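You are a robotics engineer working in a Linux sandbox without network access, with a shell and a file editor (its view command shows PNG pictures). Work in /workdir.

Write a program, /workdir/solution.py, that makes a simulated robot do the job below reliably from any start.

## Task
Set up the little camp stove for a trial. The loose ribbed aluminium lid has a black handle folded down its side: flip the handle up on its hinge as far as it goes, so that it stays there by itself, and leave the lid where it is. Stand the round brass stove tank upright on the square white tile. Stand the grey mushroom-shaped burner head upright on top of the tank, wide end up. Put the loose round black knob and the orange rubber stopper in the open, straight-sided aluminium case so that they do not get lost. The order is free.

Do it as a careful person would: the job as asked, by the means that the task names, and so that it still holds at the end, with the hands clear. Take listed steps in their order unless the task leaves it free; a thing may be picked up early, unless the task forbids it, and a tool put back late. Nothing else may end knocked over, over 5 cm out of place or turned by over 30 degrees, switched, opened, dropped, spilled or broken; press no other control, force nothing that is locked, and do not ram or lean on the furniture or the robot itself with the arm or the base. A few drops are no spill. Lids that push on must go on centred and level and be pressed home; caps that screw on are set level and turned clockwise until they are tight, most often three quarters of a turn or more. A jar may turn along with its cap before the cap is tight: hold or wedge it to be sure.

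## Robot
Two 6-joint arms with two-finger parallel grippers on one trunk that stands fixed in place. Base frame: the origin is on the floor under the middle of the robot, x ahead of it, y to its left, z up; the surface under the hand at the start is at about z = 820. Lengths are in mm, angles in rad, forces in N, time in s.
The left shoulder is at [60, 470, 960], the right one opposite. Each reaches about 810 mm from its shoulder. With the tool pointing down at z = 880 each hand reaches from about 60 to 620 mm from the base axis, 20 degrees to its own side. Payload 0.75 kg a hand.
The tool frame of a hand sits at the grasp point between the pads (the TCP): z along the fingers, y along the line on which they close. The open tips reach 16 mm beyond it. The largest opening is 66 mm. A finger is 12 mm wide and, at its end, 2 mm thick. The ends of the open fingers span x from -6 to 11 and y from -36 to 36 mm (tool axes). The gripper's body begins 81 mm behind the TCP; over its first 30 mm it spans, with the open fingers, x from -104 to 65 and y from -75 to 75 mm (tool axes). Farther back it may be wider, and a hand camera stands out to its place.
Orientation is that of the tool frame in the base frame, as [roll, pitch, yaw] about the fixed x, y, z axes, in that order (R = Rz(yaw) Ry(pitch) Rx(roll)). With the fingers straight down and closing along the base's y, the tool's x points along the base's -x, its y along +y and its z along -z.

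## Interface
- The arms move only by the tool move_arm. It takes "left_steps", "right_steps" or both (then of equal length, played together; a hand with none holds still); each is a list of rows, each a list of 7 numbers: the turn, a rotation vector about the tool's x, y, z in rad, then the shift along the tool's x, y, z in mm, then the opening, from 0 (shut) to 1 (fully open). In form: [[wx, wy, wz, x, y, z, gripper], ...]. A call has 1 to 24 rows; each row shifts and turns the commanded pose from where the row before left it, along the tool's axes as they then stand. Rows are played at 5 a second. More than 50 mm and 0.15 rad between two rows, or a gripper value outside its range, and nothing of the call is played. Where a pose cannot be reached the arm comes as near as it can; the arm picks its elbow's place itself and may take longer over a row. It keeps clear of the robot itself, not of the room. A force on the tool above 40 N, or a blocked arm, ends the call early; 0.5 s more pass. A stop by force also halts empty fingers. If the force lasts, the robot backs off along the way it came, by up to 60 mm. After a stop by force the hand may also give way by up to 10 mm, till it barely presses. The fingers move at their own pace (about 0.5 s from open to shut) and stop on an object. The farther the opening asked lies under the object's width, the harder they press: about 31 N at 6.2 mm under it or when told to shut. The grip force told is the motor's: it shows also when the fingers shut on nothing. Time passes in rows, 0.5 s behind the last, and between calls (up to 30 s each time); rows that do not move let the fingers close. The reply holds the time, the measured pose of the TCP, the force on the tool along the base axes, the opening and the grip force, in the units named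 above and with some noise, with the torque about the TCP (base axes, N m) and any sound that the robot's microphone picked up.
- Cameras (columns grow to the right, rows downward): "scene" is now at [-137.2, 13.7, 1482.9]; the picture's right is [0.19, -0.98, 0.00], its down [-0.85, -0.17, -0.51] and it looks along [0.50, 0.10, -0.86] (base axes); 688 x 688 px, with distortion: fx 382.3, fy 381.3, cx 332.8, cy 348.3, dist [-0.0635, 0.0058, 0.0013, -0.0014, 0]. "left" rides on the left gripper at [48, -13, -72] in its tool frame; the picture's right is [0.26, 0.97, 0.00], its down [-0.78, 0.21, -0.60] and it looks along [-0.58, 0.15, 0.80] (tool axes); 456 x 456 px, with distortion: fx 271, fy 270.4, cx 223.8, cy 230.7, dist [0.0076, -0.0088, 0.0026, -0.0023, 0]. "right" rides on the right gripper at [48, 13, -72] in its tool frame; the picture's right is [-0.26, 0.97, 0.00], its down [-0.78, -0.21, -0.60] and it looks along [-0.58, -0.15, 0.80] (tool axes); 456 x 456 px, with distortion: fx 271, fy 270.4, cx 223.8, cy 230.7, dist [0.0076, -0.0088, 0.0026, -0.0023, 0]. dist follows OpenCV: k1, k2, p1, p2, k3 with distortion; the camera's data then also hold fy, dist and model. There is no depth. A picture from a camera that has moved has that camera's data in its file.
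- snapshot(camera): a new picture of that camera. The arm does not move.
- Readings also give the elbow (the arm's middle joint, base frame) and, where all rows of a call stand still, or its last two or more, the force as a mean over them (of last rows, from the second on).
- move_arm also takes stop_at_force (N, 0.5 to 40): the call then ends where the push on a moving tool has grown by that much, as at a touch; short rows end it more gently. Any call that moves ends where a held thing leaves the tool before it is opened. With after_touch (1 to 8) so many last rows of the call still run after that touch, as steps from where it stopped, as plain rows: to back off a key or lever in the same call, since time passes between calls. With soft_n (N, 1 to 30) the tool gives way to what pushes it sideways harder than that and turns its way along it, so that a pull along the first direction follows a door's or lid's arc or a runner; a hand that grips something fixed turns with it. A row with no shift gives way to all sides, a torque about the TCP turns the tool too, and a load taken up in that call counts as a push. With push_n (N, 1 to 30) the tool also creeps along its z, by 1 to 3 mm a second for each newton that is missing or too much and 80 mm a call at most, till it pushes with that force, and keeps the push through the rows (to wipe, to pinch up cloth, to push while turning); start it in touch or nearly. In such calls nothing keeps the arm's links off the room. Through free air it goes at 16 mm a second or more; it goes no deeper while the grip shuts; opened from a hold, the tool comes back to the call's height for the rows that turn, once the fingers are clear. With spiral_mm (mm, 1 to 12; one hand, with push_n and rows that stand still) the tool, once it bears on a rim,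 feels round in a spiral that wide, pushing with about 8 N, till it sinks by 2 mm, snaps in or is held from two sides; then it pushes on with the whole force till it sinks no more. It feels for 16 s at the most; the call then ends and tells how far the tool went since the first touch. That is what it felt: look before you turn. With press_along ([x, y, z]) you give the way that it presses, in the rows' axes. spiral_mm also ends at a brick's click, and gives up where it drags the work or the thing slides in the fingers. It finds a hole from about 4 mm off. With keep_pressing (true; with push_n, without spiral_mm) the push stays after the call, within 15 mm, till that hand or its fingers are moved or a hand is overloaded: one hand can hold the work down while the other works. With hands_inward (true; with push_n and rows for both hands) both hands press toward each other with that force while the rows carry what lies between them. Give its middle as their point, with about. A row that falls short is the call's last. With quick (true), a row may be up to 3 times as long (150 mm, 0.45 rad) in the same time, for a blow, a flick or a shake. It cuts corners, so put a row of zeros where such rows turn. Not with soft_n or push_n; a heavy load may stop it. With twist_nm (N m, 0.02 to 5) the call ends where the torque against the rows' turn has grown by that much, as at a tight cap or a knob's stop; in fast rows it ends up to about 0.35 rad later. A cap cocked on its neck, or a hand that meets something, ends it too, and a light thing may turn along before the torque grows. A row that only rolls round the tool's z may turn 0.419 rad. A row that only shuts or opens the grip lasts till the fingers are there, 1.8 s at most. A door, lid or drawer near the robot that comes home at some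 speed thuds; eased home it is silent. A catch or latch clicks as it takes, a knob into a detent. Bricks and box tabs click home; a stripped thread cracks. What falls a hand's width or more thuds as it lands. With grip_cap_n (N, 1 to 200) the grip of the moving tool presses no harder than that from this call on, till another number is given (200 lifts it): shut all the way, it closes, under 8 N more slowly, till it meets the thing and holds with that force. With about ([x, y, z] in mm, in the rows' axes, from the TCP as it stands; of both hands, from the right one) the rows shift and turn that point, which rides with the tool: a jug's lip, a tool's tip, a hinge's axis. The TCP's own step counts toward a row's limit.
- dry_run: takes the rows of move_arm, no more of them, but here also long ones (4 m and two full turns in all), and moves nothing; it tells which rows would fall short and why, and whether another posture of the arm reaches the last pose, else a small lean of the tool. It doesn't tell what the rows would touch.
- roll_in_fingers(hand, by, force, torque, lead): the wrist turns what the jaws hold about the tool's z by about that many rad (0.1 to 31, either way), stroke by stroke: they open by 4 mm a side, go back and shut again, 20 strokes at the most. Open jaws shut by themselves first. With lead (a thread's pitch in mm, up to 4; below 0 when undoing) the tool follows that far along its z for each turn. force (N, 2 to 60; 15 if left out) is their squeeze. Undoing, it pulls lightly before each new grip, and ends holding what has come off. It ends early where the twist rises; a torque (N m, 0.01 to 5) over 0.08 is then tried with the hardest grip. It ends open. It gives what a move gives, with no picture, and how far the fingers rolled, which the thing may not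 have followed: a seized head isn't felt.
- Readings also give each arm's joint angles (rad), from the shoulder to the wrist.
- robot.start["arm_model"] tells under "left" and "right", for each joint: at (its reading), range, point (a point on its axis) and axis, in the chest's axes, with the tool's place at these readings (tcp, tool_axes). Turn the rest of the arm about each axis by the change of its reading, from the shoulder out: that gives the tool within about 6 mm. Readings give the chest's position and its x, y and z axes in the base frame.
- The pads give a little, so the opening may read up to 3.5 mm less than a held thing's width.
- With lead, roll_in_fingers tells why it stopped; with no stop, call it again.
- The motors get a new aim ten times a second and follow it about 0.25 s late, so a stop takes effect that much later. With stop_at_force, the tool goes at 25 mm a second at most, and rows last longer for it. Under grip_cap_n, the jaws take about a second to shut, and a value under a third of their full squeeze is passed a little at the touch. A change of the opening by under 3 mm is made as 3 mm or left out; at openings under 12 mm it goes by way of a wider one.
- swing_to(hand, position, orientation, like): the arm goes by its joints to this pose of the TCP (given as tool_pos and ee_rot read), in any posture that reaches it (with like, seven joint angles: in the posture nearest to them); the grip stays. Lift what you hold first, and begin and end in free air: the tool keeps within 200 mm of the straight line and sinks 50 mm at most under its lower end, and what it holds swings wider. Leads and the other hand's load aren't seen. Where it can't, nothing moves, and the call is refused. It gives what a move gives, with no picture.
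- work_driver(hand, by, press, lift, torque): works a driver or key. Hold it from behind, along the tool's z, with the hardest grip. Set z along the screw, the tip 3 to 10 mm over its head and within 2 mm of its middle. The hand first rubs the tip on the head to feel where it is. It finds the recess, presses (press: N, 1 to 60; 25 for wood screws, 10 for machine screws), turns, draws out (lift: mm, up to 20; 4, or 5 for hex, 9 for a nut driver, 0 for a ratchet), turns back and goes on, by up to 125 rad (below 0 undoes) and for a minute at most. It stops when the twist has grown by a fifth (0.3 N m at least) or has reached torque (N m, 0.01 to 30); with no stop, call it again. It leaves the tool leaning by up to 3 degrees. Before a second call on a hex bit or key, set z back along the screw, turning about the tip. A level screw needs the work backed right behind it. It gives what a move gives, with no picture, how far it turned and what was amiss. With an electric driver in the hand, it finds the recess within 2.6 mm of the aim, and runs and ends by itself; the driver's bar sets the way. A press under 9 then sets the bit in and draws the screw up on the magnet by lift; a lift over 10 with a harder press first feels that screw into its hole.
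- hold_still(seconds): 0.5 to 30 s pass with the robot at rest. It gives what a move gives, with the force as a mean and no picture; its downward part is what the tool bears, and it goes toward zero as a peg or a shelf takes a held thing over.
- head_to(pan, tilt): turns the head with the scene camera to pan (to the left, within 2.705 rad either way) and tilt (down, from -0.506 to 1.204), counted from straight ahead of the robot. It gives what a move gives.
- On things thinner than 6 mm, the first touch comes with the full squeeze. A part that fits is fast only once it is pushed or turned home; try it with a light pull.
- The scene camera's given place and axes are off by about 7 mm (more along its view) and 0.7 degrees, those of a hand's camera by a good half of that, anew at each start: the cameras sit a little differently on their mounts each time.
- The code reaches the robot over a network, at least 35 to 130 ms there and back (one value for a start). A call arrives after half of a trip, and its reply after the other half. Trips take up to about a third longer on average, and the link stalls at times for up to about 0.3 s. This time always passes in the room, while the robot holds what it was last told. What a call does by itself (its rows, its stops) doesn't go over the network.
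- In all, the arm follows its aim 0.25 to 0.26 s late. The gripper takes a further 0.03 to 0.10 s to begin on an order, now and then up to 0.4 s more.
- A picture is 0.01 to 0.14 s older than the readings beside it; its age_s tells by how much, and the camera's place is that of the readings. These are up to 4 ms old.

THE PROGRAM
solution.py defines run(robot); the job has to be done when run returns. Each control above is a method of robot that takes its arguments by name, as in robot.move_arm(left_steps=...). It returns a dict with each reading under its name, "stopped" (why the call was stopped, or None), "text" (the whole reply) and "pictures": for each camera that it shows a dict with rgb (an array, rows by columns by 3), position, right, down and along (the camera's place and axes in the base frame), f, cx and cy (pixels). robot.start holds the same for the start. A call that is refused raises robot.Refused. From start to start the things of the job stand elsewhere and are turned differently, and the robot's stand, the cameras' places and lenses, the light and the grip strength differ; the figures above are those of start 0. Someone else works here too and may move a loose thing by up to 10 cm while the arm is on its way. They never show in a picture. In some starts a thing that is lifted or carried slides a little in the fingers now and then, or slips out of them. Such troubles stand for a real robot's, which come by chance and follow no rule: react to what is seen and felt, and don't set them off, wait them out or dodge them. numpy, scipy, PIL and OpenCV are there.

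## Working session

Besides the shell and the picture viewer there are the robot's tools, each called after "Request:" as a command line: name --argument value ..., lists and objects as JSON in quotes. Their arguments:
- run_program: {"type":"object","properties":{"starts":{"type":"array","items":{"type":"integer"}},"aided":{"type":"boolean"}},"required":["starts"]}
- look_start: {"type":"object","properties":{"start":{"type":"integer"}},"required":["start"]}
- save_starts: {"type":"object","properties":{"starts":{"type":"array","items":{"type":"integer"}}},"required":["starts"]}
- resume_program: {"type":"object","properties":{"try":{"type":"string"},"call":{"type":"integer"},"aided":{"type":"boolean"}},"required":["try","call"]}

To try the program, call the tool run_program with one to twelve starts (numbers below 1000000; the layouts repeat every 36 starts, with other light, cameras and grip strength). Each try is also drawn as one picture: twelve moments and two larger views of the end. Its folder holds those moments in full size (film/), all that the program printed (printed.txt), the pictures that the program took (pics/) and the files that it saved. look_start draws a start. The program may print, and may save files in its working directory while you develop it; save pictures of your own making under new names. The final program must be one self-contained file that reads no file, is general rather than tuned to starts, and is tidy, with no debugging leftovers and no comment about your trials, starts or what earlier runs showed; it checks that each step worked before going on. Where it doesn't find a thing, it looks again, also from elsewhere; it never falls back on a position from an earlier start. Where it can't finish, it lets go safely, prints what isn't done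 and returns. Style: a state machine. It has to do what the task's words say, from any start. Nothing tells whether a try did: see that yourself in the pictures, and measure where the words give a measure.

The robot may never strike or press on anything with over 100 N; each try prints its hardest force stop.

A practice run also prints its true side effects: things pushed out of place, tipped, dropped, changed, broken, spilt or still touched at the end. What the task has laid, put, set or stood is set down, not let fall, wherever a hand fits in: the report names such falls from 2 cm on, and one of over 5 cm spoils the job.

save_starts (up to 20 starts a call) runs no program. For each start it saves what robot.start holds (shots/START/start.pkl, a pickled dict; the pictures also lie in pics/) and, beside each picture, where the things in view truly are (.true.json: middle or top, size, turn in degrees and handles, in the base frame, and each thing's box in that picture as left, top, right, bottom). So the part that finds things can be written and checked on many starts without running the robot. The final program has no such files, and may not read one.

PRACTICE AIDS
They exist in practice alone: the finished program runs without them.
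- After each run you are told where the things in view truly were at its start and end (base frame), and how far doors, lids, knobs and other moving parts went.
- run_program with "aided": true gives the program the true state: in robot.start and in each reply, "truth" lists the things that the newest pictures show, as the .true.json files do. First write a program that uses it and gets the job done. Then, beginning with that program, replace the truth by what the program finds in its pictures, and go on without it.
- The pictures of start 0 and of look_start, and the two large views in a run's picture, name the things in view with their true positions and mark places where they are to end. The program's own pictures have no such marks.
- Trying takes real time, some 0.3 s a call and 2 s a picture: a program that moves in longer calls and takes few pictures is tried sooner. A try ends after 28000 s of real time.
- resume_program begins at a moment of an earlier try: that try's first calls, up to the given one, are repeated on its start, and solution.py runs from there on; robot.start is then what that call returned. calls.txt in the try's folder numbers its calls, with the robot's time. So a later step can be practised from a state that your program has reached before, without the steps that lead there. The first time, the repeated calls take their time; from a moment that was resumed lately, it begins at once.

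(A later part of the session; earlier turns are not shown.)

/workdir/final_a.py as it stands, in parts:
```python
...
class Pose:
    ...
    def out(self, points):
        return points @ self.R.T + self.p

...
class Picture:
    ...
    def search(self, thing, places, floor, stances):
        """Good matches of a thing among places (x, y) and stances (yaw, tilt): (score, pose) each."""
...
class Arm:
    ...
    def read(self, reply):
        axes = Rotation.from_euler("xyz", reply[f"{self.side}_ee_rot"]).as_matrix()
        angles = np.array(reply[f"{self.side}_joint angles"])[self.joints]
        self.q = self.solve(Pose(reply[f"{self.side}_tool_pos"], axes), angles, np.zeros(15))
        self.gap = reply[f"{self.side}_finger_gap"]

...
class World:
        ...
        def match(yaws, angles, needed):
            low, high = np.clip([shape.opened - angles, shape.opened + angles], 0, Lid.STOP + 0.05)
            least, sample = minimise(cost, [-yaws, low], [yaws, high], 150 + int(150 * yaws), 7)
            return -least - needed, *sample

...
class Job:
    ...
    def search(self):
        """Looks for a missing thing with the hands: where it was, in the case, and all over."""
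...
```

Request:
run_program --starts '[2064,2065,2066,2067,2068,2069,2070,2071,2072,2073,2074,2075]'

```text
start 2064: the program ran to its end; ended at 449 s after 259 calls; force stops 0; side effects: none; picture: runs/027_start2064/film.png
truly, at the start (base frame, mm): stove case handle middle [338.0, -161.0, 860.0], turned to -0.0 degrees (shut 0.0, open 90.0); stove knob middle [245.0, -111.0, 829.0], turned 48.0 degrees; ribbed stove case middle [441.0, 8.0, 857.0], turned 87.0 degrees; rubber stopper middle [360.0, 162.0, 833.0], turned 138.0 degrees; small brass stove tank middle [247.0, -34.0, 853.0], turned 93.0 degrees; glue drip tile middle [334.0, 335.0, 823.0], turned -158.0 degrees; stove burner head middle [247.0, 142.0, 845.0], turned -25.0 degrees; ribbed stove case cover middle [390.0, -150.0, 849.0], turned -90.0 degrees; pump plunger middle [530.0, -50.0, 830.0], slid to 0.0 (shut 0.0, open 90.0); brass hand pump middle [530.0, 20.0, 830.0], turned 90.0 degrees; wire brush middle [450.0, -370.0, 840.0], turned -82.0 degrees; lighter trigger middle [574.0, -59.0, 829.0], slid to -0.0 (shut 0.0, open 9.0); long gas lighter middle [586.0, -83.0, 829.0], turned -90.0 degrees; filler cap middle [563.0, 347.0, 968.0], turned -90.0 degrees; fuel valve wheel middle [654.0, 274.0, 989.0], turned to 0.0 degrees (shut 0.0, open 180.0); looped generator tube middle [630.0, 346.0, 1069.0], turned -90.0 degrees
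truly, at the end (base frame, mm): stove case handle middle [304.0, -164.0, 828.0], turned to 90.0 degrees (shut 0.0, open 90.0); stove knob middle [442.0, -1.0, 833.0], turned 71.0 degrees; ribbed stove case middle [441.0, 8.0, 857.0], turned 87.0 degrees; small brass stove tank middle [334.0, 334.0, 859.0], turned 136.0 degrees; glue drip tile middle [334.0, 335.0, 823.0], turned -158.0 degrees; stove burner head middle [336.0, 332.0, 917.0], turned 9.0 degrees; wire brush middle [450.0, -370.0, 840.0], turned -82.0 degrees; filler cap middle [563.0, 347.0, 968.0], turned -90.0 degrees; ribbed stove case cover middle [392.0, -134.0, 849.0], turned -83.0 degrees; looped generator tube middle [630.0, 346.0, 1069.0], turned -90.0 degrees; generator jam nut middle [642.0, 344.0, 1023.0], turned to 0.0 degrees (shut 0.0, open 1440.0); lantern mantle middle [651.0, 374.0, 1089.0], turned -90.0 degrees; lantern mantle middle [651.0, 331.0, 1088.0], turned -90.0 degrees; pressure lantern middle [640.0, 350.0, 1052.0], turned -90.0 degrees; fuel valve wheel middle [654.0, 274.0, 989.0], turned to 0.0 degrees (shut 0.0, open 180.0); lantern bail middle [670.0, 308.0, 1003.0], turned to -0.0 degrees (shut 0.0, open 160.0)
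truly, parts that move: stove case handle turns from 0 (shut) to 90 (open) degrees: -0 at the start, -0 to 90 on the way, 90 at the end; pump plunger slides from 0 (shut) to 90 (open) mm: 0 at the start, 0 to 0 on the way, 0 at the end; lighter trigger slides from 0 (shut) to 9 (open) mm: -0 at the start, -0 to -0 on the way, -0 at the end; fuel valve wheel turns from 0 (shut) to 180 (open) degrees: 0 at the start, 0 to 0 on the way, 0 at the end; generator jam nut turns from 0 (shut) to 1440 (open) degrees: 0 at the start, 0 to 0 on the way, 0 at the end; lantern bail turns from 0 (shut) to 160 (open) degrees: -0 at the start, -0 to -0 on the way, -0 at the end
approach: something has moved

start 2065: the program ran to its end; ended at 435 s after 247 calls; force stops 0; side effects: none; picture: runs/027_start2065/film.png
truly, at the start (base frame, mm): stove case handle middle [388.0, -212.0, 860.0], turned to -0.0 degrees (shut 0.0, open 90.0); stove knob middle [324.0, -213.0, 829.0], turned -87.0 degrees; ribbed stove case middle [476.0, 47.0, 857.0], turned 14.0 degrees; rubber stopper middle [366.0, -18.0, 833.0], turned 70.0 degrees; small brass stove tank middle [335.0, -115.0, 853.0], turned 88.0 degrees; glue drip tile middle [403.0, 276.0, 823.0], turned 100.0 degrees; stove burner head middle [300.0, 35.0, 845.0], turned -79.0 degrees; ribbed stove case cover middle [440.0, -200.0, 849.0], turned -90.0 degrees; brass hand pump middle [580.0, -30.0, 830.0], turned 90.0 degrees; filler cap middle [613.0, 297.0, 968.0], turned -90.0 degrees; pump plunger middle [580.0, -100.0, 830.0], slid to 0.0 (shut 0.0, open 90.0); wire brush middle [500.0, -420.0, 840.0], turned -82.0 degrees; lighter trigger middle [624.0, -109.0, 829.0], slid to -0.0 (shut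 0.0, open 9.0)
truly, at the end (base frame, mm): stove case handle middle [352.0, -212.0, 828.0], turned to 90.0 degrees (shut 0.0, open 90.0); stove knob middle [480.0, 35.0, 833.0], turned -5.0 degrees; ribbed stove case middle [475.0, 50.0, 857.0], turned 12.0 degrees; rubber stopper middle [508.0, 60.0, 837.0], turned 36.0 degrees; small brass stove tank middle [404.0, 276.0, 859.0], turned 123.0 degrees; glue drip tile middle [403.0, 276.0, 823.0], turned 100.0 degrees; stove burner head middle [405.0, 275.0, 917.0], turned -48.0 degrees; wire brush middle [500.0, -420.0, 840.0], turned -82.0 degrees; ribbed stove case cover middle [444.0, -195.0, 849.0], turned -92.0 degrees; filler cap middle [613.0, 297.0, 968.0], turned -90.0 degrees
truly, parts that move: stove case handle turns from 0 (shut) to 90 (open) degrees: -0 at the start, -0 to 90 on the way, 90 at the end; pump plunger slides from 0 (shut) to 90 (open) mm: 0 at the start, 0 to 0 on the way, 0 at the end; lighter trigger slides from 0 (shut) to 9 (open) mm: -0 at the start, -0 to -0 on the way, -0 at the end; fuel valve wheel turns from 0 (shut) to 180 (open) degrees: 0 at the start, 0 to 0 on the way, 0 at the end; lantern bail turns from 0 (shut) to 160 (open) degrees: -0 at the start, -0 to -0 on the way, -0 at the end; generator jam nut turns from 0 (shut) to 1440 (open) degrees: 0 at the start, 0 to 0 on the way, 0 at the end

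start 2066: the program ran to its end; ended at 424 s after 257 calls; force stops 0; side effects: none; picture: runs/027_start2066/film.png
truly, at the start (base frame, mm): stove case handle middle [338.0, -111.0, 860.0], turned to -0.0 degrees (shut 0.0, open 90.0); stove knob middle [245.0, -116.0, 829.0], turned -35.0 degrees; ribbed stove case middle [429.0, 86.0, 857.0], turned -80.0 degrees; rubber stopper middle [293.0, 62.0, 833.0], turned -105.0 degrees; small brass stove tank middle [274.0, -22.0, 853.0], turned 144.0 degrees; glue drip tile middle [404.0, 281.0, 823.0], turned 60.0 degrees; stove burner head middle [283.0, 160.0, 845.0], turned 71.0 degrees; ribbed stove case cover middle [390.0, -100.0, 849.0], turned -90.0 degrees; wire brush middle [450.0, -320.0, 840.0], turned -82.0 degrees; brass hand pump middle [530.0, 70.0, 830.0], turned 90.0 degrees; filler cap middle [563.0, 397.0, 968.0], turned -90.0 degrees; pump plunger middle [530.0, 0.0, 830.0], slid to 0.0 (shut 0.0, open 90.0); fuel valve wheel middle [654.0, 324.0, 989.0], turned to 0.0 degrees (shut 0.0, open 180.0); lighter trigger middle [574.0, -9.0, 829.0], slid to -0.0 (shut 0.0, open 9.0); looped generator tube middle [630.0, 396.0, 1069.0], turned -90.0 degrees; long gas lighter middle [586.0, -33.0, 829.0], turned -90.0 degrees
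truly, at the end (base frame, mm): stove case handle middle [308.0, -115.0, 828.0], turned to 90.0 degrees (shut 0.0, open 90.0); ribbed stove case middle [432.0, 84.0, 857.0], turned -83.0 degrees; rubber stopper middle [432.0, 78.0, 855.0], turned 170.0 degrees; small brass stove tank middle [405.0, 280.0, 859.0], turned 158.0 degrees; glue drip tile middle [404.0, 281.0, 823.0], turned 61.0 degrees; stove burner head middle [408.0, 279.0, 917.0], turned 74.0 degrees; wire brush middle [450.0, -320.0, 840.0], turned -82.0 degrees; filler cap middle [563.0, 397.0, 968.0], turned -90.0 degrees; looped generator tube middle [630.0, 396.0, 1069.0], turned -90.0 degrees; lantern mantle middle [651.0, 424.0, 1089.0], turned -90.0 degrees; lantern mantle middle [651.0, 381.0, 1088.0], turned -90.0 degrees; right mantle holder middle [651.0, 379.0, 1112.0], turned to -0.0 degrees (shut 0.0, open 8.0); ribbed stove case cover middle [399.0, -95.0, 849.0], turned -90.0 degrees; pressure lantern middle [640.0, 400.0, 1052.0], turned -90.0 degrees; fuel valve wheel middle [654.0, 324.0, 989.0], turned to 0.0 degrees (shut 0.0, open 180.0); lantern bail middle [670.0, 358.0, 1003.0], turned to -0.0 degrees (shut 0.0, open 160.0)
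truly, parts that move: stove case handle turns from 0 (shut) to 90 (open) degrees: -0 at the start, -0 to 90 on the way, 90 at the end; pump plunger slides from 0 (shut) to 90 (open) mm: 0 at the start, 0 to 0 on the way, 0 at the end; fuel valve wheel turns from 0 (shut) to 180 (open) degrees: 0 at the start, 0 to 0 on the way, 0 at the end; lighter trigger slides from 0 (shut) to 9 (open) mm: -0 at the start, -0 to -0 on the way, -0 at the end; generator jam nut turns from 0 (shut) to 1440 (open) degrees: 0 at the start, 0 to 0 on the way, 0 at the end; lantern bail turns from 0 (shut) to 160 (open) degrees: -0 at the start, -0 to -0 on the way, -0 at the end; right mantle holder turns from 0 (shut) to 8 (open) degrees: -0 at the start, -0 to -0 on the way, -0 at the end; left mantle holder turns from 0 (shut) to 8 (open) degrees: 0 at the start, 0 to 0 on the way, 0 at the end

start 2067: the program ran to its end; ended at 468 s after 284 calls; force stops 0; side effects: none; picture: runs/027_start2067/film.png
truly, at the start (base frame, mm): stove case handle middle [338.0, -161.0, 860.0], turned to -0.0 degrees (shut 0.0, open 90.0); stove knob middle [256.0, -191.0, 829.0], turned 149.0 degrees; ribbed stove case middle [425.0, 28.0, 857.0], turned 5.0 degrees; rubber stopper middle [272.0, 41.0, 833.0], turned -87.0 degrees; small brass stove tank middle [288.0, -30.0, 853.0], turned 134.0 degrees; glue drip tile middle [427.0, 170.0, 823.0], turned -149.0 degrees; stove burner head middle [273.0, 188.0, 845.0], turned -125.0 degrees; ribbed stove case cover middle [390.0, -150.0, 849.0], turned -90.0 degrees; pump plunger middle [530.0, -50.0, 830.0], slid to 0.0 (shut 0.0, open 90.0); brass hand pump middle [530.0, 20.0, 830.0], turned 90.0 degrees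; wire brush middle [450.0, -370.0, 840.0], turned -82.0 degrees; lighter trigger middle [574.0, -59.0, 829.0], slid to -0.0 (shut 0.0, open 9.0); long gas lighter middle [586.0, -83.0, 829.0], turned -90.0 degrees; filler cap middle [563.0, 347.0, 968.0], turned -90.0 degrees; fuel valve wheel middle [654.0, 274.0, 989.0], turned to 0.0 degrees (shut 0.0, open 180.0); looped generator tube middle [630.0, 346.0, 1069.0], turned -90.0 degrees
truly, at the end (base frame, mm): stove case handle middle [301.0, -163.0, 828.0], turned to 90.0 degrees (shut 0.0, open 90.0); stove knob middle [437.0, 24.0, 833.0], turned 99.0 degrees; ribbed stove case middle [425.0, 28.0, 857.0], turned 4.0 degrees; rubber stopper middle [408.0, 4.0, 837.0], turned -97.0 degrees; small brass stove tank middle [428.0, 170.0, 859.0], turned 55.0 degrees; glue drip tile middle [427.0, 170.0, 823.0], turned -149.0 degrees; stove burner head middle [430.0, 168.0, 917.0], turned 156.0 degrees; wire brush middle [450.0, -370.0, 840.0], turned -82.0 degrees; filler cap middle [563.0, 347.0, 968.0], turned -90.0 degrees; ribbed stove case cover middle [392.0, -144.0, 849.0], turned -91.0 degrees; looped generator tube middle [630.0, 346.0, 1069.0], turned -90.0 degrees; lantern mantle middle [651.0, 374.0, 1089.0], turned -90.0 degrees; lantern mantle middle [651.0, 331.0, 1088.0], turned -90.0 degrees; pressure lantern middle [640.0, 350.0, 1052.0], turned -90.0 degrees; fuel valve wheel middle [654.0, 274.0, 989.0], turned to 0.0 degrees (shut 0.0, open 180.0); lantern bail middle [670.0, 308.0, 1003.0], turned to -0.0 degrees (shut 0.0, open 160.0)
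truly, parts that move: stove case handle turns from 0 (shut) to 90 (open) degrees: -0 at the start, -0 to 90 on the way, 90 at the end; pump plunger slides from 0 (shut) to 90 (open) mm: 0 at the start, 0 to 0 on the way, 0 at the end; lighter trigger slides from 0 (shut) to 9 (open) mm: -0 at the start, -0 to -0 on the way, -0 at the end; fuel valve wheel turns from 0 (shut) to 180 (open) degrees: 0 at the start, 0 to 0 on the way, 0 at the end; lantern bail turns from 0 (shut) to 160 (open) degrees: -0 at the start, -0 to -0 on the way, -0 at the end

start 2068: the program ran to its end; ended at 427 s after 255 calls; force stops 0; side effects: none; picture: runs/027_start2068/film.png
truly, at the start (base frame, mm): stove case handle middle [388.0, -162.0, 860.0], turned to -0.0 degrees (shut 0.0, open 90.0); stove knob middle [314.0, -170.0, 829.0], turned 28.0 degrees; ribbed stove case middle [450.0, 126.0, 857.0], turned 3.0 degrees; rubber stopper middle [359.0, 81.0, 833.0], turned -56.0 degrees; small brass stove tank middle [309.0, -60.0, 853.0], turned 88.0 degrees; glue drip tile middle [485.0, 299.0, 823.0], turned -93.0 degrees; stove burner head middle [366.0, 274.0, 845.0], turned -89.0 degrees; ribbed stove case cover middle [440.0, -150.0, 849.0], turned -90.0 degrees; filler cap middle [613.0, 347.0, 968.0], turned -90.0 degrees; brass hand pump middle [580.0, 20.0, 830.0], turned 90.0 degrees; fuel valve wheel middle [704.0, 274.0, 989.0], turned to 0.0 degrees (shut 0.0, open 180.0); looped generator tube middle [680.0, 346.0, 1069.0], turned -90.0 degrees; pump plunger middle [580.0, -50.0, 830.0], slid to 0.0 (shut 0.0, open 90.0); lantern mantle middle [701.0, 331.0, 1088.0], turned -90.0 degrees; wire brush middle [500.0, -370.0, 840.0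], turned -82.0 degrees; lantern bail middle [720.0, 308.0, 1003.0], turned to -0.0 degrees (shut 0.0, open 160.0)
truly, at the end (base frame, mm): stove case handle middle [357.0, -161.0, 828.0], turned to 90.0 degrees (shut 0.0, open 90.0); stove knob middle [455.0, 117.0, 833.0], turned 141.0 degrees; ribbed stove case middle [451.0, 125.0, 857.0], turned 4.0 degrees; rubber stopper middle [460.0, 153.0, 837.0], turned -76.0 degrees; small brass stove tank middle [487.0, 297.0, 859.0], turned 98.0 degrees; glue drip tile middle [485.0, 299.0, 823.0], turned -93.0 degrees; stove burner head middle [488.0, 296.0, 917.0], turned 159.0 degrees; wire brush middle [500.0, -370.0, 840.0], turned -82.0 degrees; filler cap middle [613.0, 347.0, 968.0], turned -90.0 degrees; ribbed stove case cover middle [448.0, -142.0, 849.0], turned -91.0 degrees
truly, parts that move: stove case handle turns from 0 (shut) to 90 (open) degrees: -0 at the start, -0 to 90 on the way, 90 at the end; fuel valve wheel turns from 0 (shut) to 180 (open) degrees: 0 at the start, 0 to 0 on the way, 0 at the end; pump plunger slides from 0 (shut) to 90 (open) mm: 0 at the start, 0 to 0 on the way, 0 at the end; lantern bail turns from 0 (shut) to 160 (open) degrees: -0 at the start, -0 to -0 on the way, -0 at the end; lighter trigger slides from 0 (shut) to 9 (open) mm: -0 at the start, -0 to -0 on the way, -0 at the end

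start 2069: the program ran to its end; ended at 344 s after 202 calls; force stops 0; side effects: none; picture: runs/027_start2069/film.png
truly, at the start (base frame, mm): stove case handle middle [388.0, -111.0, 860.0], turned to -0.0 degrees (shut 0.0, open 90.0); stove knob middle [308.0, -106.0, 829.0], turned 23.0 degrees; ribbed stove case middle [471.0, 41.0, 857.0], turned -20.0 degrees; rubber stopper middle [330.0, 146.0, 833.0], turned -104.0 degrees; small brass stove tank middle [306.0, 22.0, 853.0], turned -19.0 degrees; glue drip tile middle [359.0, 328.0, 823.0], turned -127.0 degrees; stove burner head middle [394.0, 169.0, 845.0], turned -54.0 degrees; ribbed stove case cover middle [440.0, -100.0, 849.0], turned -90.0 degrees; filler cap middle [613.0, 397.0, 968.0], turned -90.0 degrees; looped generator tube middle [680.0, 396.0, 1069.0], turned -90.0 degrees; brass hand pump middle [580.0, 70.0, 830.0], turned 90.0 degrees; fuel valve wheel middle [704.0, 324.0, 989.0], turned to 0.0 degrees (shut 0.0, open 180.0); lantern bail middle [720.0, 358.0, 1003.0], turned to -0.0 degrees (shut 0.0, open 160.0); pump plunger middle [580.0, 0.0, 830.0], slid to 0.0 (shut 0.0, open 90.0); pressure lantern middle [690.0, 400.0, 1052.0], turned -90.0 degrees; wire brush middle [500.0, -320.0, 840.0], turned -82.0 degrees
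truly, at the end (base frame, mm): stove case handle middle [356.0, -114.0, 828.0], turned to 90.0 degrees (shut 0.0, open 90.0); ribbed stove case middle [471.0, 41.0, 857.0], turned -20.0 degrees; rubber stopper middle [480.0, 26.0, 855.0], turned -139.0 degrees; small brass stove tank middle [359.0, 328.0, 859.0], turned 19.0 degrees; glue drip tile middle [359.0, 328.0, 823.0], turned -127.0 degrees; stove burner head middle [360.0, 327.0, 917.0], turned -37.0 degrees; wire brush middle [500.0, -320.0, 840.0], turned -82.0 degrees; filler cap middle [613.0, 397.0, 968.0], turned -90.0 degrees; ribbed stove case cover middle [447.0, -94.0, 849.0], turned -90.0 degrees; looped generator tube middle [680.0, 396.0, 1069.0], turned -90.0 degrees
truly, parts that move: stove case handle turns from 0 (shut) to 90 (open) degrees: -0 at the start, -0 to 90 on the way, 90 at the end; fuel valve wheel turns from 0 (shut) to 180 (open) degrees: 0 at the start, 0 to 0 on the way, 0 at the end; lantern bail turns from 0 (shut) to 160 (open) degrees: -0 at the start, -0 to -0 on the way, -0 at the end; pump plunger slides from 0 (shut) to 90 (open) mm: 0 at the start, 0 to 0 on the way, 0 at the end; lighter trigger slides from 0 (shut) to 9 (open) mm: -0 at the start, -0 to -0 on the way, -0 at the end

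start 2070: the program ran to its end; ended at 403 s after 230 calls; force stops 0; side effects: none; picture: runs/027_start2070/film.png
truly, at the start (base frame, mm): stove case handle middle [388.0, -212.0, 860.0], turned to -0.0 degrees (shut 0.0, open 90.0); stove knob middle [289.0, -170.0, 829.0], turned -164.0 degrees; ribbed stove case middle [479.0, 3.0, 857.0], turned -80.0 degrees; rubber stopper middle [370.0, -9.0, 833.0], turned -20.0 degrees; small brass stove tank middle [304.0, -86.0, 853.0], turned -142.0 degrees; glue drip tile middle [351.0, 184.0, 823.0], turned -179.0 degrees; stove burner head middle [341.0, 82.0, 845.0], turned -76.0 degrees; ribbed stove case cover middle [440.0, -200.0, 849.0], turned -90.0 degrees; wire brush middle [500.0, -420.0, 840.0], turned -82.0 degrees; pump plunger middle [580.0, -100.0, 830.0], slid to 0.0 (shut 0.0, open 90.0); lighter trigger middle [624.0, -109.0, 829.0], slid to -0.0 (shut 0.0, open 9.0); brass hand pump middle [580.0, -30.0, 830.0], turned 90.0 degrees; filler cap middle [613.0, 297.0, 968.0], turned -90.0 degrees; long gas lighter middle [636.0, -133.0, 829.0], turned -90.0 degrees
truly, at the end (base frame, mm): stove case handle middle [351.0, -216.0, 828.0], turned to 90.0 degrees (shut 0.0, open 90.0); stove knob middle [490.0, -7.0, 833.0], turned -131.0 degrees; ribbed stove case middle [478.0, 3.0, 857.0], turned -80.0 degrees; rubber stopper middle [485.0, 31.0, 837.0], turned -66.0 degrees; small brass stove tank middle [347.0, 182.0, 859.0], turned -126.0 degrees; glue drip tile middle [351.0, 184.0, 823.0], turned -179.0 degrees; stove burner head middle [347.0, 181.0, 917.0], turned -68.0 degrees; wire brush middle [500.0, -420.0, 840.0], turned -82.0 degrees; ribbed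 stove case cover middle [442.0, -194.0, 849.0], turned -89.0 degrees; filler cap middle [613.0, 297.0, 968.0], turned -90.0 degrees
truly, parts that move: stove case handle turns from 0 (shut) to 90 (open) degrees: -0 at the start, -0 to 90 on the way, 90 at the end; pump plunger slides from 0 (shut) to 90 (open) mm: 0 at the start, 0 to 0 on the way, 0 at the end; lighter trigger slides from 0 (shut) to 9 (open) mm: -0 at the start, -0 to -0 on the way, -0 at the end; fuel valve wheel turns from 0 (shut) to 180 (open) degrees: 0 at the start, 0 to 0 on the way, 0 at the end; lantern bail turns from 0 (shut) to 160 (open) degrees: -0 at the start, -0 to -0 on the way, -0 at the end; generator jam nut turns from 0 (shut) to 1440 (open) degrees: 0 at the start, 0 to 0 on the way, 0 at the end
approach: something has moved

start 2071: the program ran to its end; ended at 426 s after 247 calls; force stops 0; side effects: none; picture: runs/027_start2071/film.png
truly, at the start (base frame, mm): stove case handle middle [338.0, -111.0, 860.0], turned to -0.0 degrees (shut 0.0, open 90.0); stove knob middle [294.0, -84.0, 829.0], turned -32.0 degrees; ribbed stove case middle [420.0, 109.0, 857.0], turned -95.0 degrees; rubber stopper middle [268.0, 100.0, 833.0], turned -152.0 degrees; small brass stove tank middle [295.0, 12.0, 853.0], turned 76.0 degrees; glue drip tile middle [383.0, 241.0, 823.0], turned -177.0 degrees; stove burner head middle [250.0, 244.0, 845.0], turned -3.0 degrees; ribbed stove case cover middle [390.0, -100.0, 849.0], turned -90.0 degrees; brass hand pump middle [530.0, 70.0, 830.0], turned 90.0 degrees; filler cap middle [563.0, 397.0, 968.0], turned -90.0 degrees; pump plunger middle [530.0, 0.0, 830.0], slid to 0.0 (shut 0.0, open 90.0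); fuel valve wheel middle [654.0, 324.0, 989.0], turned to 0.0 degrees (shut 0.0, open 180.0); looped generator tube middle [630.0, 396.0, 1069.0], turned -90.0 degrees; wire brush middle [450.0, -320.0, 840.0], turned -82.0 degrees; generator jam nut middle [642.0, 394.0, 1023.0], turned to 0.0 degrees (shut 0.0, open 1440.0); long gas lighter middle [586.0, -33.0, 829.0], turned -90.0 degrees
truly, at the end (base frame, mm): stove case handle middle [301.0, -109.0, 828.0], turned to 90.0 degrees (shut 0.0, open 90.0); stove knob middle [416.0, 104.0, 833.0], turned -136.0 degrees; ribbed stove case middle [419.0, 111.0, 857.0], turned -95.0 degrees; rubber stopper middle [441.0, 131.0, 837.0], turned 4.0 degrees; small brass stove tank middle [385.0, 240.0, 859.0], turned 101.0 degrees; glue drip tile middle [383.0, 241.0, 823.0], turned -177.0 degrees; stove burner head middle [386.0, 238.0, 917.0], turned 12.0 degrees; wire brush middle [450.0, -320.0, 840.0], turned -82.0 degrees; filler cap middle [563.0, 397.0, 968.0], turned -90.0 degrees; looped generator tube middle [630.0, 396.0, 1069.0], turned -90.0 degrees; lantern mantle middle [651.0, 424.0, 1089.0], turned -90.0 degrees; lantern mantle middle [651.0, 381.0, 1088.0], turned -90.0 degrees; pressure lantern middle [640.0, 400.0, 1052.0], turned -90.0 degrees; ribbed stove case cover middle [389.0, -81.0, 849.0], turned -85.0 degrees; fuel valve wheel middle [654.0, 324.0, 989.0], turned to 0.0 degrees (shut 0.0, open 180.0); lantern bail middle [670.0, 358.0, 1003.0], turned to -0.0 degrees (shut 0.0, open 160.0)
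truly, parts that move: stove case handle turns from 0 (shut) to 90 (open) degrees: -0 at the start, -0 to 90 on the way, 90 at the end; pump plunger slides from 0 (shut) to 90 (open) mm: 0 at the start, 0 to 0 on the way, 0 at the end; fuel valve wheel turns from 0 (shut) to 180 (open) degrees: 0 at the start, 0 to 0 on the way, 0 at the end; generator jam nut turns from 0 (shut) to 1440 (open) degrees: 0 at the start, 0 to 0 on the way, 0 at the end; lighter trigger slides from 0 (shut) to 9 (open) mm: -0 at the start, -0 to -0 on the way, -0 at the end; lantern bail turns from 0 (shut) to 160 (open) degrees: -0 at the start, -0 to -0 on the way, -0 at the end

start 2072: the program ran to its end; ended at 384 s after 216 calls; force stops 0; side effects: none; picture: runs/027_start2072/film.png
truly, at the start (base frame, mm): stove case handle middle [388.0, -112.0, 860.0], turned to -0.0 degrees (shut 0.0, open 90.0); stove knob middle [319.0, -101.0, 829.0], turned -91.0 degrees; ribbed stove case middle [441.0, 106.0, 857.0], turned 130.0 degrees; rubber stopper middle [319.0, 172.0, 833.0], turned -127.0 degrees; small brass stove tank middle [305.0, 36.0, 853.0], turned -3.0 degrees; glue drip tile middle [326.0, 361.0, 823.0], turned -172.0 degrees; stove burner head middle [340.0, 253.0, 845.0], turned 131.0 degrees; ribbed stove case cover middle [440.0, -100.0, 849.0], turned -90.0 degrees; pump plunger middle [580.0, 0.0, 830.0], slid to 0.0 (shut 0.0, open 90.0); filler cap middle [613.0, 397.0, 968.0], turned -90.0 degrees; brass hand pump middle [580.0, 70.0, 830.0], turned 90.0 degrees; wire brush middle [500.0, -320.0, 840.0], turned -82.0 degrees; lighter trigger middle [624.0, -9.0, 829.0], slid to -0.0 (shut 0.0, open 9.0); looped generator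 tube middle [680.0, 396.0, 1069.0], turned -90.0 degrees; long gas lighter middle [636.0, -33.0, 829.0], turned -90.0 degrees; lantern mantle middle [701.0, 381.0, 1088.0], turned -90.0 degrees
truly, at the end (base frame, mm): stove case handle middle [352.0, -112.0, 828.0], turned to 90.0 degrees (shut 0.0, open 90.0); stove knob middle [446.0, 96.0, 833.0], turned -115.0 degrees; ribbed stove case middle [441.0, 106.0, 857.0], turned 130.0 degrees; rubber stopper middle [458.0, 131.0, 837.0], turned -130.0 degrees; small brass stove tank middle [328.0, 360.0, 859.0], turned 35.0 degrees; glue drip tile middle [327.0, 361.0, 823.0], turned -172.0 degrees; stove burner head middle [328.0, 359.0, 917.0], turned 150.0 degrees; wire brush middle [500.0, -320.0, 840.0], turned -82.0 degrees; filler cap middle [613.0, 397.0, 968.0], turned -90.0 degrees; ribbed stove case cover middle [443.0, -92.0, 849.0], turned -90.0 degrees
truly, parts that move: stove case handle turns from 0 (shut) to 90 (open) degrees: -0 at the start, -0 to 90 on the way, 90 at the end; pump plunger slides from 0 (shut) to 90 (open) mm: 0 at the start, 0 to 0 on the way, 0 at the end; lighter trigger slides from 0 (shut) to 9 (open) mm: -0 at the start, -0 to -0 on the way, -0 at the end; fuel valve wheel turns from 0 (shut) to 180 (open) degrees: 0 at the start, 0 to 0 on the way, 0 at the end; lantern bail turns from 0 (shut) to 160 (open) degrees: -0 at the start, -0 to -0 on the way, -0 at the end
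approach: something has moved

start 2073: the program ran to its end; ended at 388 s after 233 calls; force stops 0; side effects: none; picture: runs/027_start2073/film.png
truly, at the start (base frame, mm): stove case handle middle [338.0, -162.0, 860.0], turned to -0.0 degrees (shut 0.0, open 90.0); stove knob middle [258.0, -165.0, 829.0], turned -133.0 degrees; ribbed stove case middle [401.0, 62.0, 857.0], turned -19.0 degrees; rubber stopper middle [240.0, 75.0, 833.0], turned -164.0 degrees; small brass stove tank middle [286.0, -12.0, 853.0], turned -85.0 degrees; glue drip tile middle [395.0, 319.0, 823.0], turned 38.0 degrees; stove burner head middle [335.0, 208.0, 845.0], turned -149.0 degrees; ribbed stove case cover middle [390.0, -150.0, 849.0], turned -90.0 degrees; pump plunger middle [530.0, -50.0, 830.0], slid to 0.0 (shut 0.0, open 90.0); brass hand pump middle [530.0, 20.0, 830.0], turned 90.0 degrees; filler cap middle [563.0, 347.0, 968.0], turned -90.0 degrees; lighter trigger middle [574.0, -59.0, 829.0], slid to -0.0 (shut 0.0, open 9.0); long gas lighter middle [586.0, -83.0, 829.0], turned -90.0 degrees; wire brush middle [450.0, -370.0, 840.0], turned -82.0 degrees; fuel valve wheel middle [654.0, 274.0, 989.0], turned to 0.0 degrees (shut 0.0, open 180.0); looped generator tube middle [630.0, 346.0, 1069.0], turned -90.0 degrees
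truly, at the end (base frame, mm): stove case handle middle [308.0, -169.0, 828.0], turned to 90.0 degrees (shut 0.0, open 90.0); stove knob middle [413.0, 56.0, 833.0], turned -107.0 degrees; ribbed stove case middle [401.0, 62.0, 857.0], turned -18.0 degrees; small brass stove tank middle [395.0, 320.0, 859.0], turned -76.0 degrees; glue drip tile middle [395.0, 319.0, 823.0], turned 38.0 degrees; stove burner head middle [395.0, 320.0, 917.0], turned -163.0 degrees; wire brush middle [450.0, -370.0, 840.0], turned -82.0 degrees; filler cap middle [563.0, 347.0, 968.0], turned -90.0 degrees; ribbed stove case cover middle [400.0, -152.0, 849.0], turned -92.0 degrees; looped generator tube middle [630.0, 346.0, 1069.0], turned -90.0 degrees; lantern mantle middle [651.0, 374.0, 1089.0], turned -90.0 degrees; lantern mantle middle [651.0, 331.0, 1088.0], turned -90.0 degrees; pressure lantern middle [640.0, 350.0, 1052.0], turned -90.0 degrees; fuel valve wheel middle [654.0, 274.0, 989.0], turned to 0.0 degrees (shut 0.0, open 180.0); lantern bail middle [670.0, 308.0, 1003.0], turned to -0.0 degrees (shut 0.0, open 160.0)
truly, parts that move: stove case handle turns from 0 (shut) to 90 (open) degrees: -0 at the start, -0 to 90 on the way, 90 at the end; pump plunger slides from 0 (shut) to 90 (open) mm: 0 at the start, 0 to 0 on the way, 0 at the end; lighter trigger slides from 0 (shut) to 9 (open) mm: -0 at the start, -0 to -0 on the way, -0 at the end; fuel valve wheel turns from 0 (shut) to 180 (open) degrees: 0 at the start, 0 to 0 on the way, 0 at the end; generator jam nut turns from 0 (shut) to 1440 (open) degrees: 0 at the start, 0 to 0 on the way, 0 at the end; lantern bail turns from 0 (shut) to 160 (open) degrees: -0 at the start, -0 to -0 on the way, -0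 at the end

start 2074: the program ran to its end; ended at 394 s after 232 calls; force stops 0; side effects: none; picture: runs/027_start2074/film.png
truly, at the start (base frame, mm): stove case handle middle [338.0, -111.0, 860.0], turned to -0.0 degrees (shut 0.0, open 90.0); stove knob middle [244.0, -74.0, 829.0], turned 130.0 degrees; ribbed stove case middle [414.0, 166.0, 857.0], turned -69.0 degrees; rubber stopper middle [361.0, 70.0, 833.0], turned -106.0 degrees; small brass stove tank middle [260.0, 36.0, 853.0], turned -13.0 degrees; glue drip tile middle [310.0, 346.0, 823.0], turned -176.0 degrees; stove burner head middle [297.0, 237.0, 845.0], turned -45.0 degrees; ribbed stove case cover middle [390.0, -100.0, 849.0], turned -90.0 degrees; filler cap middle [563.0, 397.0, 968.0], turned -90.0 degrees; pump plunger middle [530.0, 0.0, 830.0], slid to 0.0 (shut 0.0, open 90.0); brass hand pump middle [530.0, 70.0, 830.0], turned 90.0 degrees; looped generator tube middle [630.0, 396.0, 1069.0], turned -90.0 degrees; fuel valve wheel middle [654.0, 324.0, 989.0], turned to 0.0 degrees (shut 0.0, open 180.0); lantern mantle middle [651.0, 381.0, 1088.0], turned -90.0 degrees; lighter trigger middle [574.0, -9.0, 829.0], slid to -0.0 (shut 0.0, open 9.0); wire brush middle [450.0, -320.0, 840.0], turned -82.0 degrees
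truly, at the end (base frame, mm): stove case handle middle [297.0, -104.0, 828.0], turned to 89.9 degrees (shut 0.0, open 90.0); stove knob middle [412.0, 153.0, 833.0], turned 108.0 degrees; ribbed stove case middle [413.0, 166.0, 857.0], turned -68.0 degrees; rubber stopper middle [437.0, 183.0, 837.0], turned -178.0 degrees; small brass stove tank middle [310.0, 346.0, 859.0], turned 26.0 degrees; glue drip tile middle [310.0, 346.0, 823.0], turned -176.0 degrees; stove burner head middle [311.0, 346.0, 917.0], turned -26.0 degrees; wire brush middle [450.0, -320.0, 840.0], turned -82.0 degrees; filler cap middle [563.0, 397.0, 968.0], turned -90.0 degrees; looped generator tube middle [630.0, 396.0, 1069.0], turned -90.0 degrees; lantern mantle middle [651.0, 424.0, 1089.0], turned -90.0 degrees; lantern mantle middle [651.0, 381.0, 1088.0], turned -90.0 degrees; ribbed stove case cover middle [388.0, -83.0, 849.0], turned -89.0 degrees; pressure lantern middle [640.0, 400.0, 1052.0], turned -90.0 degrees; fuel valve wheel middle [654.0, 324.0, 989.0], turned to 0.0 degrees (shut 0.0, open 180.0); lantern bail middle [670.0, 358.0, 1003.0], turned to -0.0 degrees (shut 0.0, open 160.0)
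truly, parts that move: stove case handle turns from 0 (shut) to 90 (open) degrees: -0 at the start, -0 to 90 on the way, 89.9 at the end; pump plunger slides from 0 (shut) to 90 (open) mm: 0 at the start, 0 to 0 on the way, 0 at the end; fuel valve wheel turns from 0 (shut) to 180 (open) degrees: 0 at the start, 0 to 0 on the way, 0 at the end; lighter trigger slides from 0 (shut) to 9 (open) mm: -0 at the start, -0 to -0 on the way, -0 at the end; lantern bail turns from 0 (shut) to 160 (open) degrees: -0 at the start, -0 to -0 on the way, -0 at the end

start 2075: the program ran to its end; ended at 431 s after 249 calls; force stops 0; side effects: none; picture: runs/027_start2075/film.png
truly, at the start (base frame, mm): stove case handle middle [338.0, -161.0, 860.0], turned to -0.0 degrees (shut 0.0, open 90.0); stove knob middle [269.0, -183.0, 829.0], turned -100.0 degrees; ribbed stove case middle [412.0, -4.0, 857.0], turned 80.0 degrees; rubber stopper middle [254.0, 27.0, 833.0], turned -57.0 degrees; small brass stove tank middle [268.0, -102.0, 853.0], turned 104.0 degrees; glue drip tile middle [395.0, 372.0, 823.0], turned -72.0 degrees; stove burner head middle [302.0, 103.0, 845.0], turned 110.0 degrees; ribbed stove case cover middle [390.0, -150.0, 849.0], turned -90.0 degrees; brass hand pump middle [530.0, 20.0, 830.0], turned 90.0 degrees; pump plunger middle [530.0, -50.0, 830.0], slid to 0.0 (shut 0.0, open 90.0); wire brush middle [450.0, -370.0, 840.0], turned -82.0 degrees; lighter trigger middle [574.0, -59.0, 829.0], slid to -0.0 (shut 0.0, open 9.0); long gas lighter middle [586.0, -83.0, 829.0], turned -90.0 degrees; fuel valve wheel middle [654.0, 274.0, 989.0], turned to 0.0 degrees (shut 0.0, open 180.0)
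truly, at the end (base frame, mm): stove case handle middle [300.0, -170.0, 828.0], turned to 90.0 degrees (shut 0.0, open 90.0); stove knob middle [416.0, 1.0, 833.0], turned 166.0 degrees; ribbed stove case middle [411.0, -6.0, 857.0], turned 80.0 degrees; rubber stopper middle [414.0, -38.0, 837.0], turned 13.0 degrees; small brass stove tank middle [397.0, 371.0, 859.0], turned 157.0 degrees; glue drip tile middle [395.0, 372.0, 823.0], turned -72.0 degrees; stove burner head middle [398.0, 370.0, 917.0], turned 109.0 degrees; wire brush middle [450.0, -370.0, 840.0], turned -82.0 degrees; filler cap middle [563.0, 347.0, 968.0], turned -90.0 degrees; ribbed stove case cover middle [391.0, -149.0, 849.0], turned -89.0 degrees; looped generator tube middle [630.0, 346.0, 1069.0], turned -90.0 degrees; lantern mantle middle [651.0, 374.0, 1089.0], turned -90.0 degrees; lantern mantle middle [651.0, 331.0, 1088.0], turned -90.0 degrees; pressure lantern middle [640.0, 350.0, 1052.0], turned -90.0 degrees
truly, parts that move: stove case handle turns from 0 (shut) to 90 (open) degrees: -0 at the start, -0 to 90 on the way, 90 at the end; pump plunger slides from 0 (shut) to 90 (open) mm: 0 at the start, 0 to 0 on the way, 0 at the end; lighter trigger slides from 0 (shut) to 9 (open) mm: -0 at the start, -0 to -0 on the way, -0 at the end; fuel valve wheel turns from 0 (shut) to 180 (open) degrees: 0 at the start, 0 to 0 on the way, 0 at the end; lantern bail turns from 0 (shut) to 160 (open) degrees: -0 at the start, -0 to -0 on the way, -0 at the end; generator jam nut turns from 0 (shut) to 1440 (open) degrees: 0 at the start, 0 to 0 on the way, 0 at the end
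approach: something has moved
```

```bash
cd /workdir && sed -n 1,14p runs/027_start2064/calls.txt | cut -c1-150; ls runs/027_start2064/pics | grep png | tr '\n' ' '
```

```text
1 12.2 s move_arm
2 13.4 s move_arm
3 18.2 s move_arm
4 18.3 s snapshot
5 30.8 s move_arm
6 31.8 s move_arm
7 31.9 s snapshot
8 34.6 s move_arm
9 35.5 s move_arm
10 35.6 s snapshot
11 41.0 s hold_still
12 42.2 s move_arm
13 44.0 s move_arm
14 45.6 s move_arm
000_left.png 000_right.png 000_scene.png 006_scene.png 010_left.png 013_left.png 021_scene.png 025_left.png 027_left.png 032_left.png 037_left.png 044_left.png 050_left.png 055_left.png 066_left.png 068_scene.png 073_left.png 075_left.png 080_left.png 085_left.png 089_left.png 094_left.png 097_left.png 102_left.png 106_left.png 112_left.png 124_left.png 127_scene.png 131_left.png 133_left.png 136_left.png 141_left.png 145_left.png 148_left.png 156_left.png 159_scene.png 164_right.png 166_right.png 168_right.png 174_right.png 177_right.png 180_right.png 185_right.png 188_right.png 201_right.png 203_scene.png 205_left.png 208_left.png 210_left.png 219_left.png 222_left.png 226_left.png 235_left.png 237_scene.png 240_right.png 243_right.png 257_scene.png 259_right.png 261_right.png 265_right.png 278_scene.png 280_right.png 282_right.png 286_right.png 294_scene.png 
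```

```bash
cd /workdir && cat > dev/incase.py <<'EOF'
"""montage of the last hand picture before each scene picture that shows the most of the stopper inside the case"""
import sys,glob,json,numpy as np
from PIL import Image, ImageDraw
runs=sys.argv[1:]; tiles=[]
for r in runs:
    fs=sorted(glob.glob(f'/workdir/runs/{r}/pics/*.png'))
    last=[a for a,b in zip(fs,fs[1:]) if 'scene' in b and 'scene' not in a and '000_' not in a]
    c=[]
    for f in last:
        im=np.array(Image.open(f).convert('RGB')).astype(float)+6
        o=(np.log(im[...,0]/im[...,1])>0.45)&(im[...,0]>70)
        c.append(o[:300,80:380].sum())
    f=last[int(np.argmax(c))]
    im=Image.open(f).convert('RGB').resize((330,330)); ImageDraw.Draw(im).text((3,3),r+' '+f.split('/')[-1],fill=(255,255,0)); tiles.append(im)
W=Image.new('RGB',(330*min(4,len(tiles)),330*((len(tiles)+3)//4)))
for i,t in enumerate(tiles): W.paste(t,(330*(i%4),330*(i//4)))
W.save('/workdir/tmp/m.png')
EOF
python3 dev/incase.py 027_start2064 027_start2066 027_start2069 027_start2073
```

```text
(no output)
```

View /workdir/tmp/m.png

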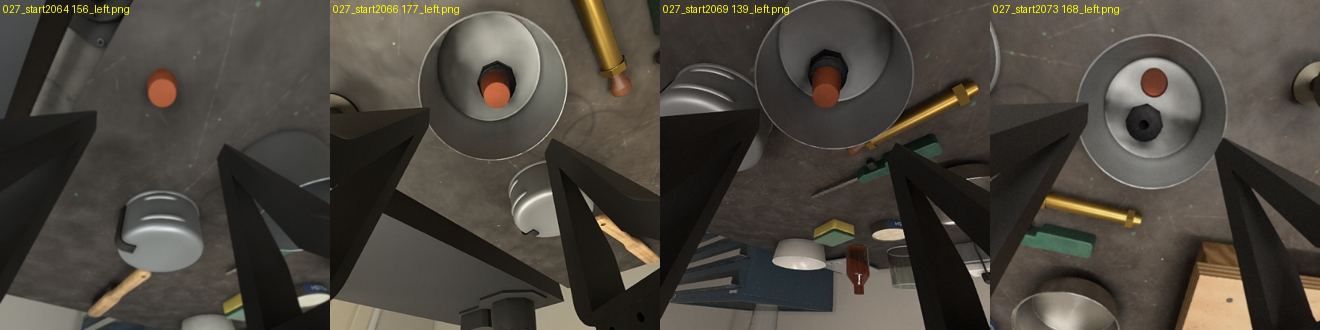

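View /workdir/runs/027_start2064/pics/201_right.png

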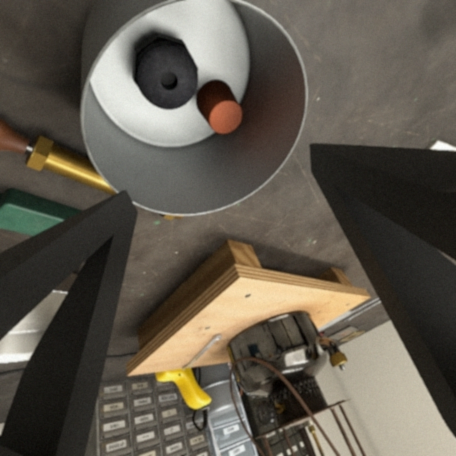

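```bash
cd /workdir && cat > dev/w4.py <<'EOF'
import sys,glob,re,numpy as np
for pre in sys.argv[1:]:
  for f in sorted(glob.glob(f'/workdir/runs/{pre}_start*/log.txt')):
    L=open(f).read().split('\n'); out=[]; last=None; st=None; plan=''
    for i,l in enumerate(L):
        m=re.match(r'#\d+ t=\S+ cpu=\S+ (\w+)',l)
        if m and m[1] in('SWING','PRESS'): st=m[1]
        if m and m[1]=='REACH_HANDLE': plan=L[i+1].split()[2][0]
        if l.startswith('   est ') and 'li[' in l:
            g=lambda n:np.array(re.search(n+r'\[([^\]]*)\]',l)[1].split(),float)
            try: p=g('li')-g('ca')
            except Exception: continue
            if st and last is not None: out.append(f'{st[0]}{plan}({p[0]-last[0]:5.1f},{p[1]-last[1]:5.1f})')
            st=None; last=p
    print(f.split('/')[-2],' '.join(out))
EOF
python3 dev/w4.py 021 022 024
```

```text
021_start2028 Sr(  0.6, -0.1) Sr(  1.0,  1.9) Pr( -0.1, -0.2)
021_start2029 Sr(  2.8,  2.1) Sr(  6.6,  4.9) Pr( -0.3,  1.2)
021_start2030 Sr(  1.3,  3.2) Sr(  4.2,  3.9) Pr( -0.1,  0.2)
021_start2031 Sr(  1.0,  2.3) Sr(  1.1,  4.1) Pr( -0.2, -0.1)
021_start2032 Sr(  5.0, -4.8) Sr(  4.9, -0.7) Pr( -0.3, -0.1)
021_start2033 Sr(  3.8,  4.8) Sr(  1.7,  4.4) Pr( -0.7,  0.9)
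021_start2034 Sr(  1.9,  0.0) Sr(  1.0,  2.5) Pr(  0.3, -0.5)
021_start2035 Sr(  1.6,  3.7) Sr(  1.0,  4.8) Pr( -0.8,  2.2)
021_start2036 Sr(  3.5,  1.0) Sr(  2.0,  3.4) Pr( -0.4,  0.5)
021_start2037 Sr(  4.4,  2.7) Sr(  4.6,  4.3) Pr(  0.4, -0.8)
021_start2038 Sr(  0.7,  7.4) Sr( -3.1, 13.3) Pr( -0.1,  2.8)
021_start2039 Sr(  2.1,  0.1) Sr(  3.2,  0.2) Pr( -0.4,  0.1)
022_start2040 Sr(  1.2,  2.6) Sr(  0.7,  4.6) Pr( -0.2, -0.4)
022_start2041 Sr(  1.4,  2.4) Sr(  2.2,  5.4) Pr(  0.1,  0.2)
022_start2042 Sr(  2.1,  1.2) Sr(  3.0,  9.2) Pr(  0.3, -0.5)
022_start2043 Sr( -0.5,  6.4) Sr(  2.2,  2.0) Pr(  0.2, -1.1)
022_start2044 Sr( -0.7,  6.9) Sr( -1.9,  7.6) Pr( -2.7,  2.3)
022_start2045 Sr(  1.4, -0.8) Sr(  3.0,  3.3) Pr( -0.1,  0.4)
022_start2046 Sr(  3.3, -1.2) Sr(  2.2,  3.9) Pr( -0.7,  1.5)
022_start2047 Sr(  1.4,  1.7) Sr(  1.6,  2.3) Pr( -1.1,  2.7)
022_start2048 Sr(  3.6, -1.0) Sr(  5.5,  3.7) Pr( -0.3,  1.4)
022_start2049 
022_start2050 Sr(  1.7,  1.5) Sr( -0.5,  2.3) Pr( -0.4,  1.9)
022_start2051 Sr(  3.8, -1.3) Sr(  1.9,  0.6) Pr( -0.2,  0.8)
024_start2052 Sr(  0.0,  0.8) Sr( -0.1,  6.9) Pr( -0.3,  0.7)
024_start2053 Sr(  1.6, -0.3) Sr(  2.8,  3.3) Pr( -0.2,  0.4)
024_start2054 Sr(  2.8, -2.0) Sr(  2.7,  1.0) Pr(  0.0,  0.1)
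024_start2055 Sr(  2.8,  2.8) Sr(  8.5,  5.8) Pr(  0.2,  0.4)
024_start2056 Sr(  4.6,  6.6) Sr(  2.5,  3.3) Pr( -0.4,  1.4)
024_start2057 Sr( -0.4,  1.0) Sr( -1.8,  1.3) Pr( -0.4,  1.4)
024_start2058 Sr(  1.9,  2.7) Sr(  1.9,  0.8) Pr( -0.3,  0.2)
024_start2059 Sr(  2.0,  3.9) Sr( -0.1,  1.8) Pr( -0.7,  1.3)
024_start2060 Sr(  1.8,  3.1) Sr(  1.6,  3.8) Pr(  0.2,  0.4)
024_start2061 Sr(  0.7,  1.8) Sr( -0.7,  2.6) Pr( -1.8,  2.4)
024_start2062 Sr(  0.9,  0.2) Sr(  2.5,  4.9) Pr( -1.0,  0.9)
024_start2063 Sr(  0.8,  5.6) Sr(  0.0,  5.2) Pr( -0.6,  1.2)
```

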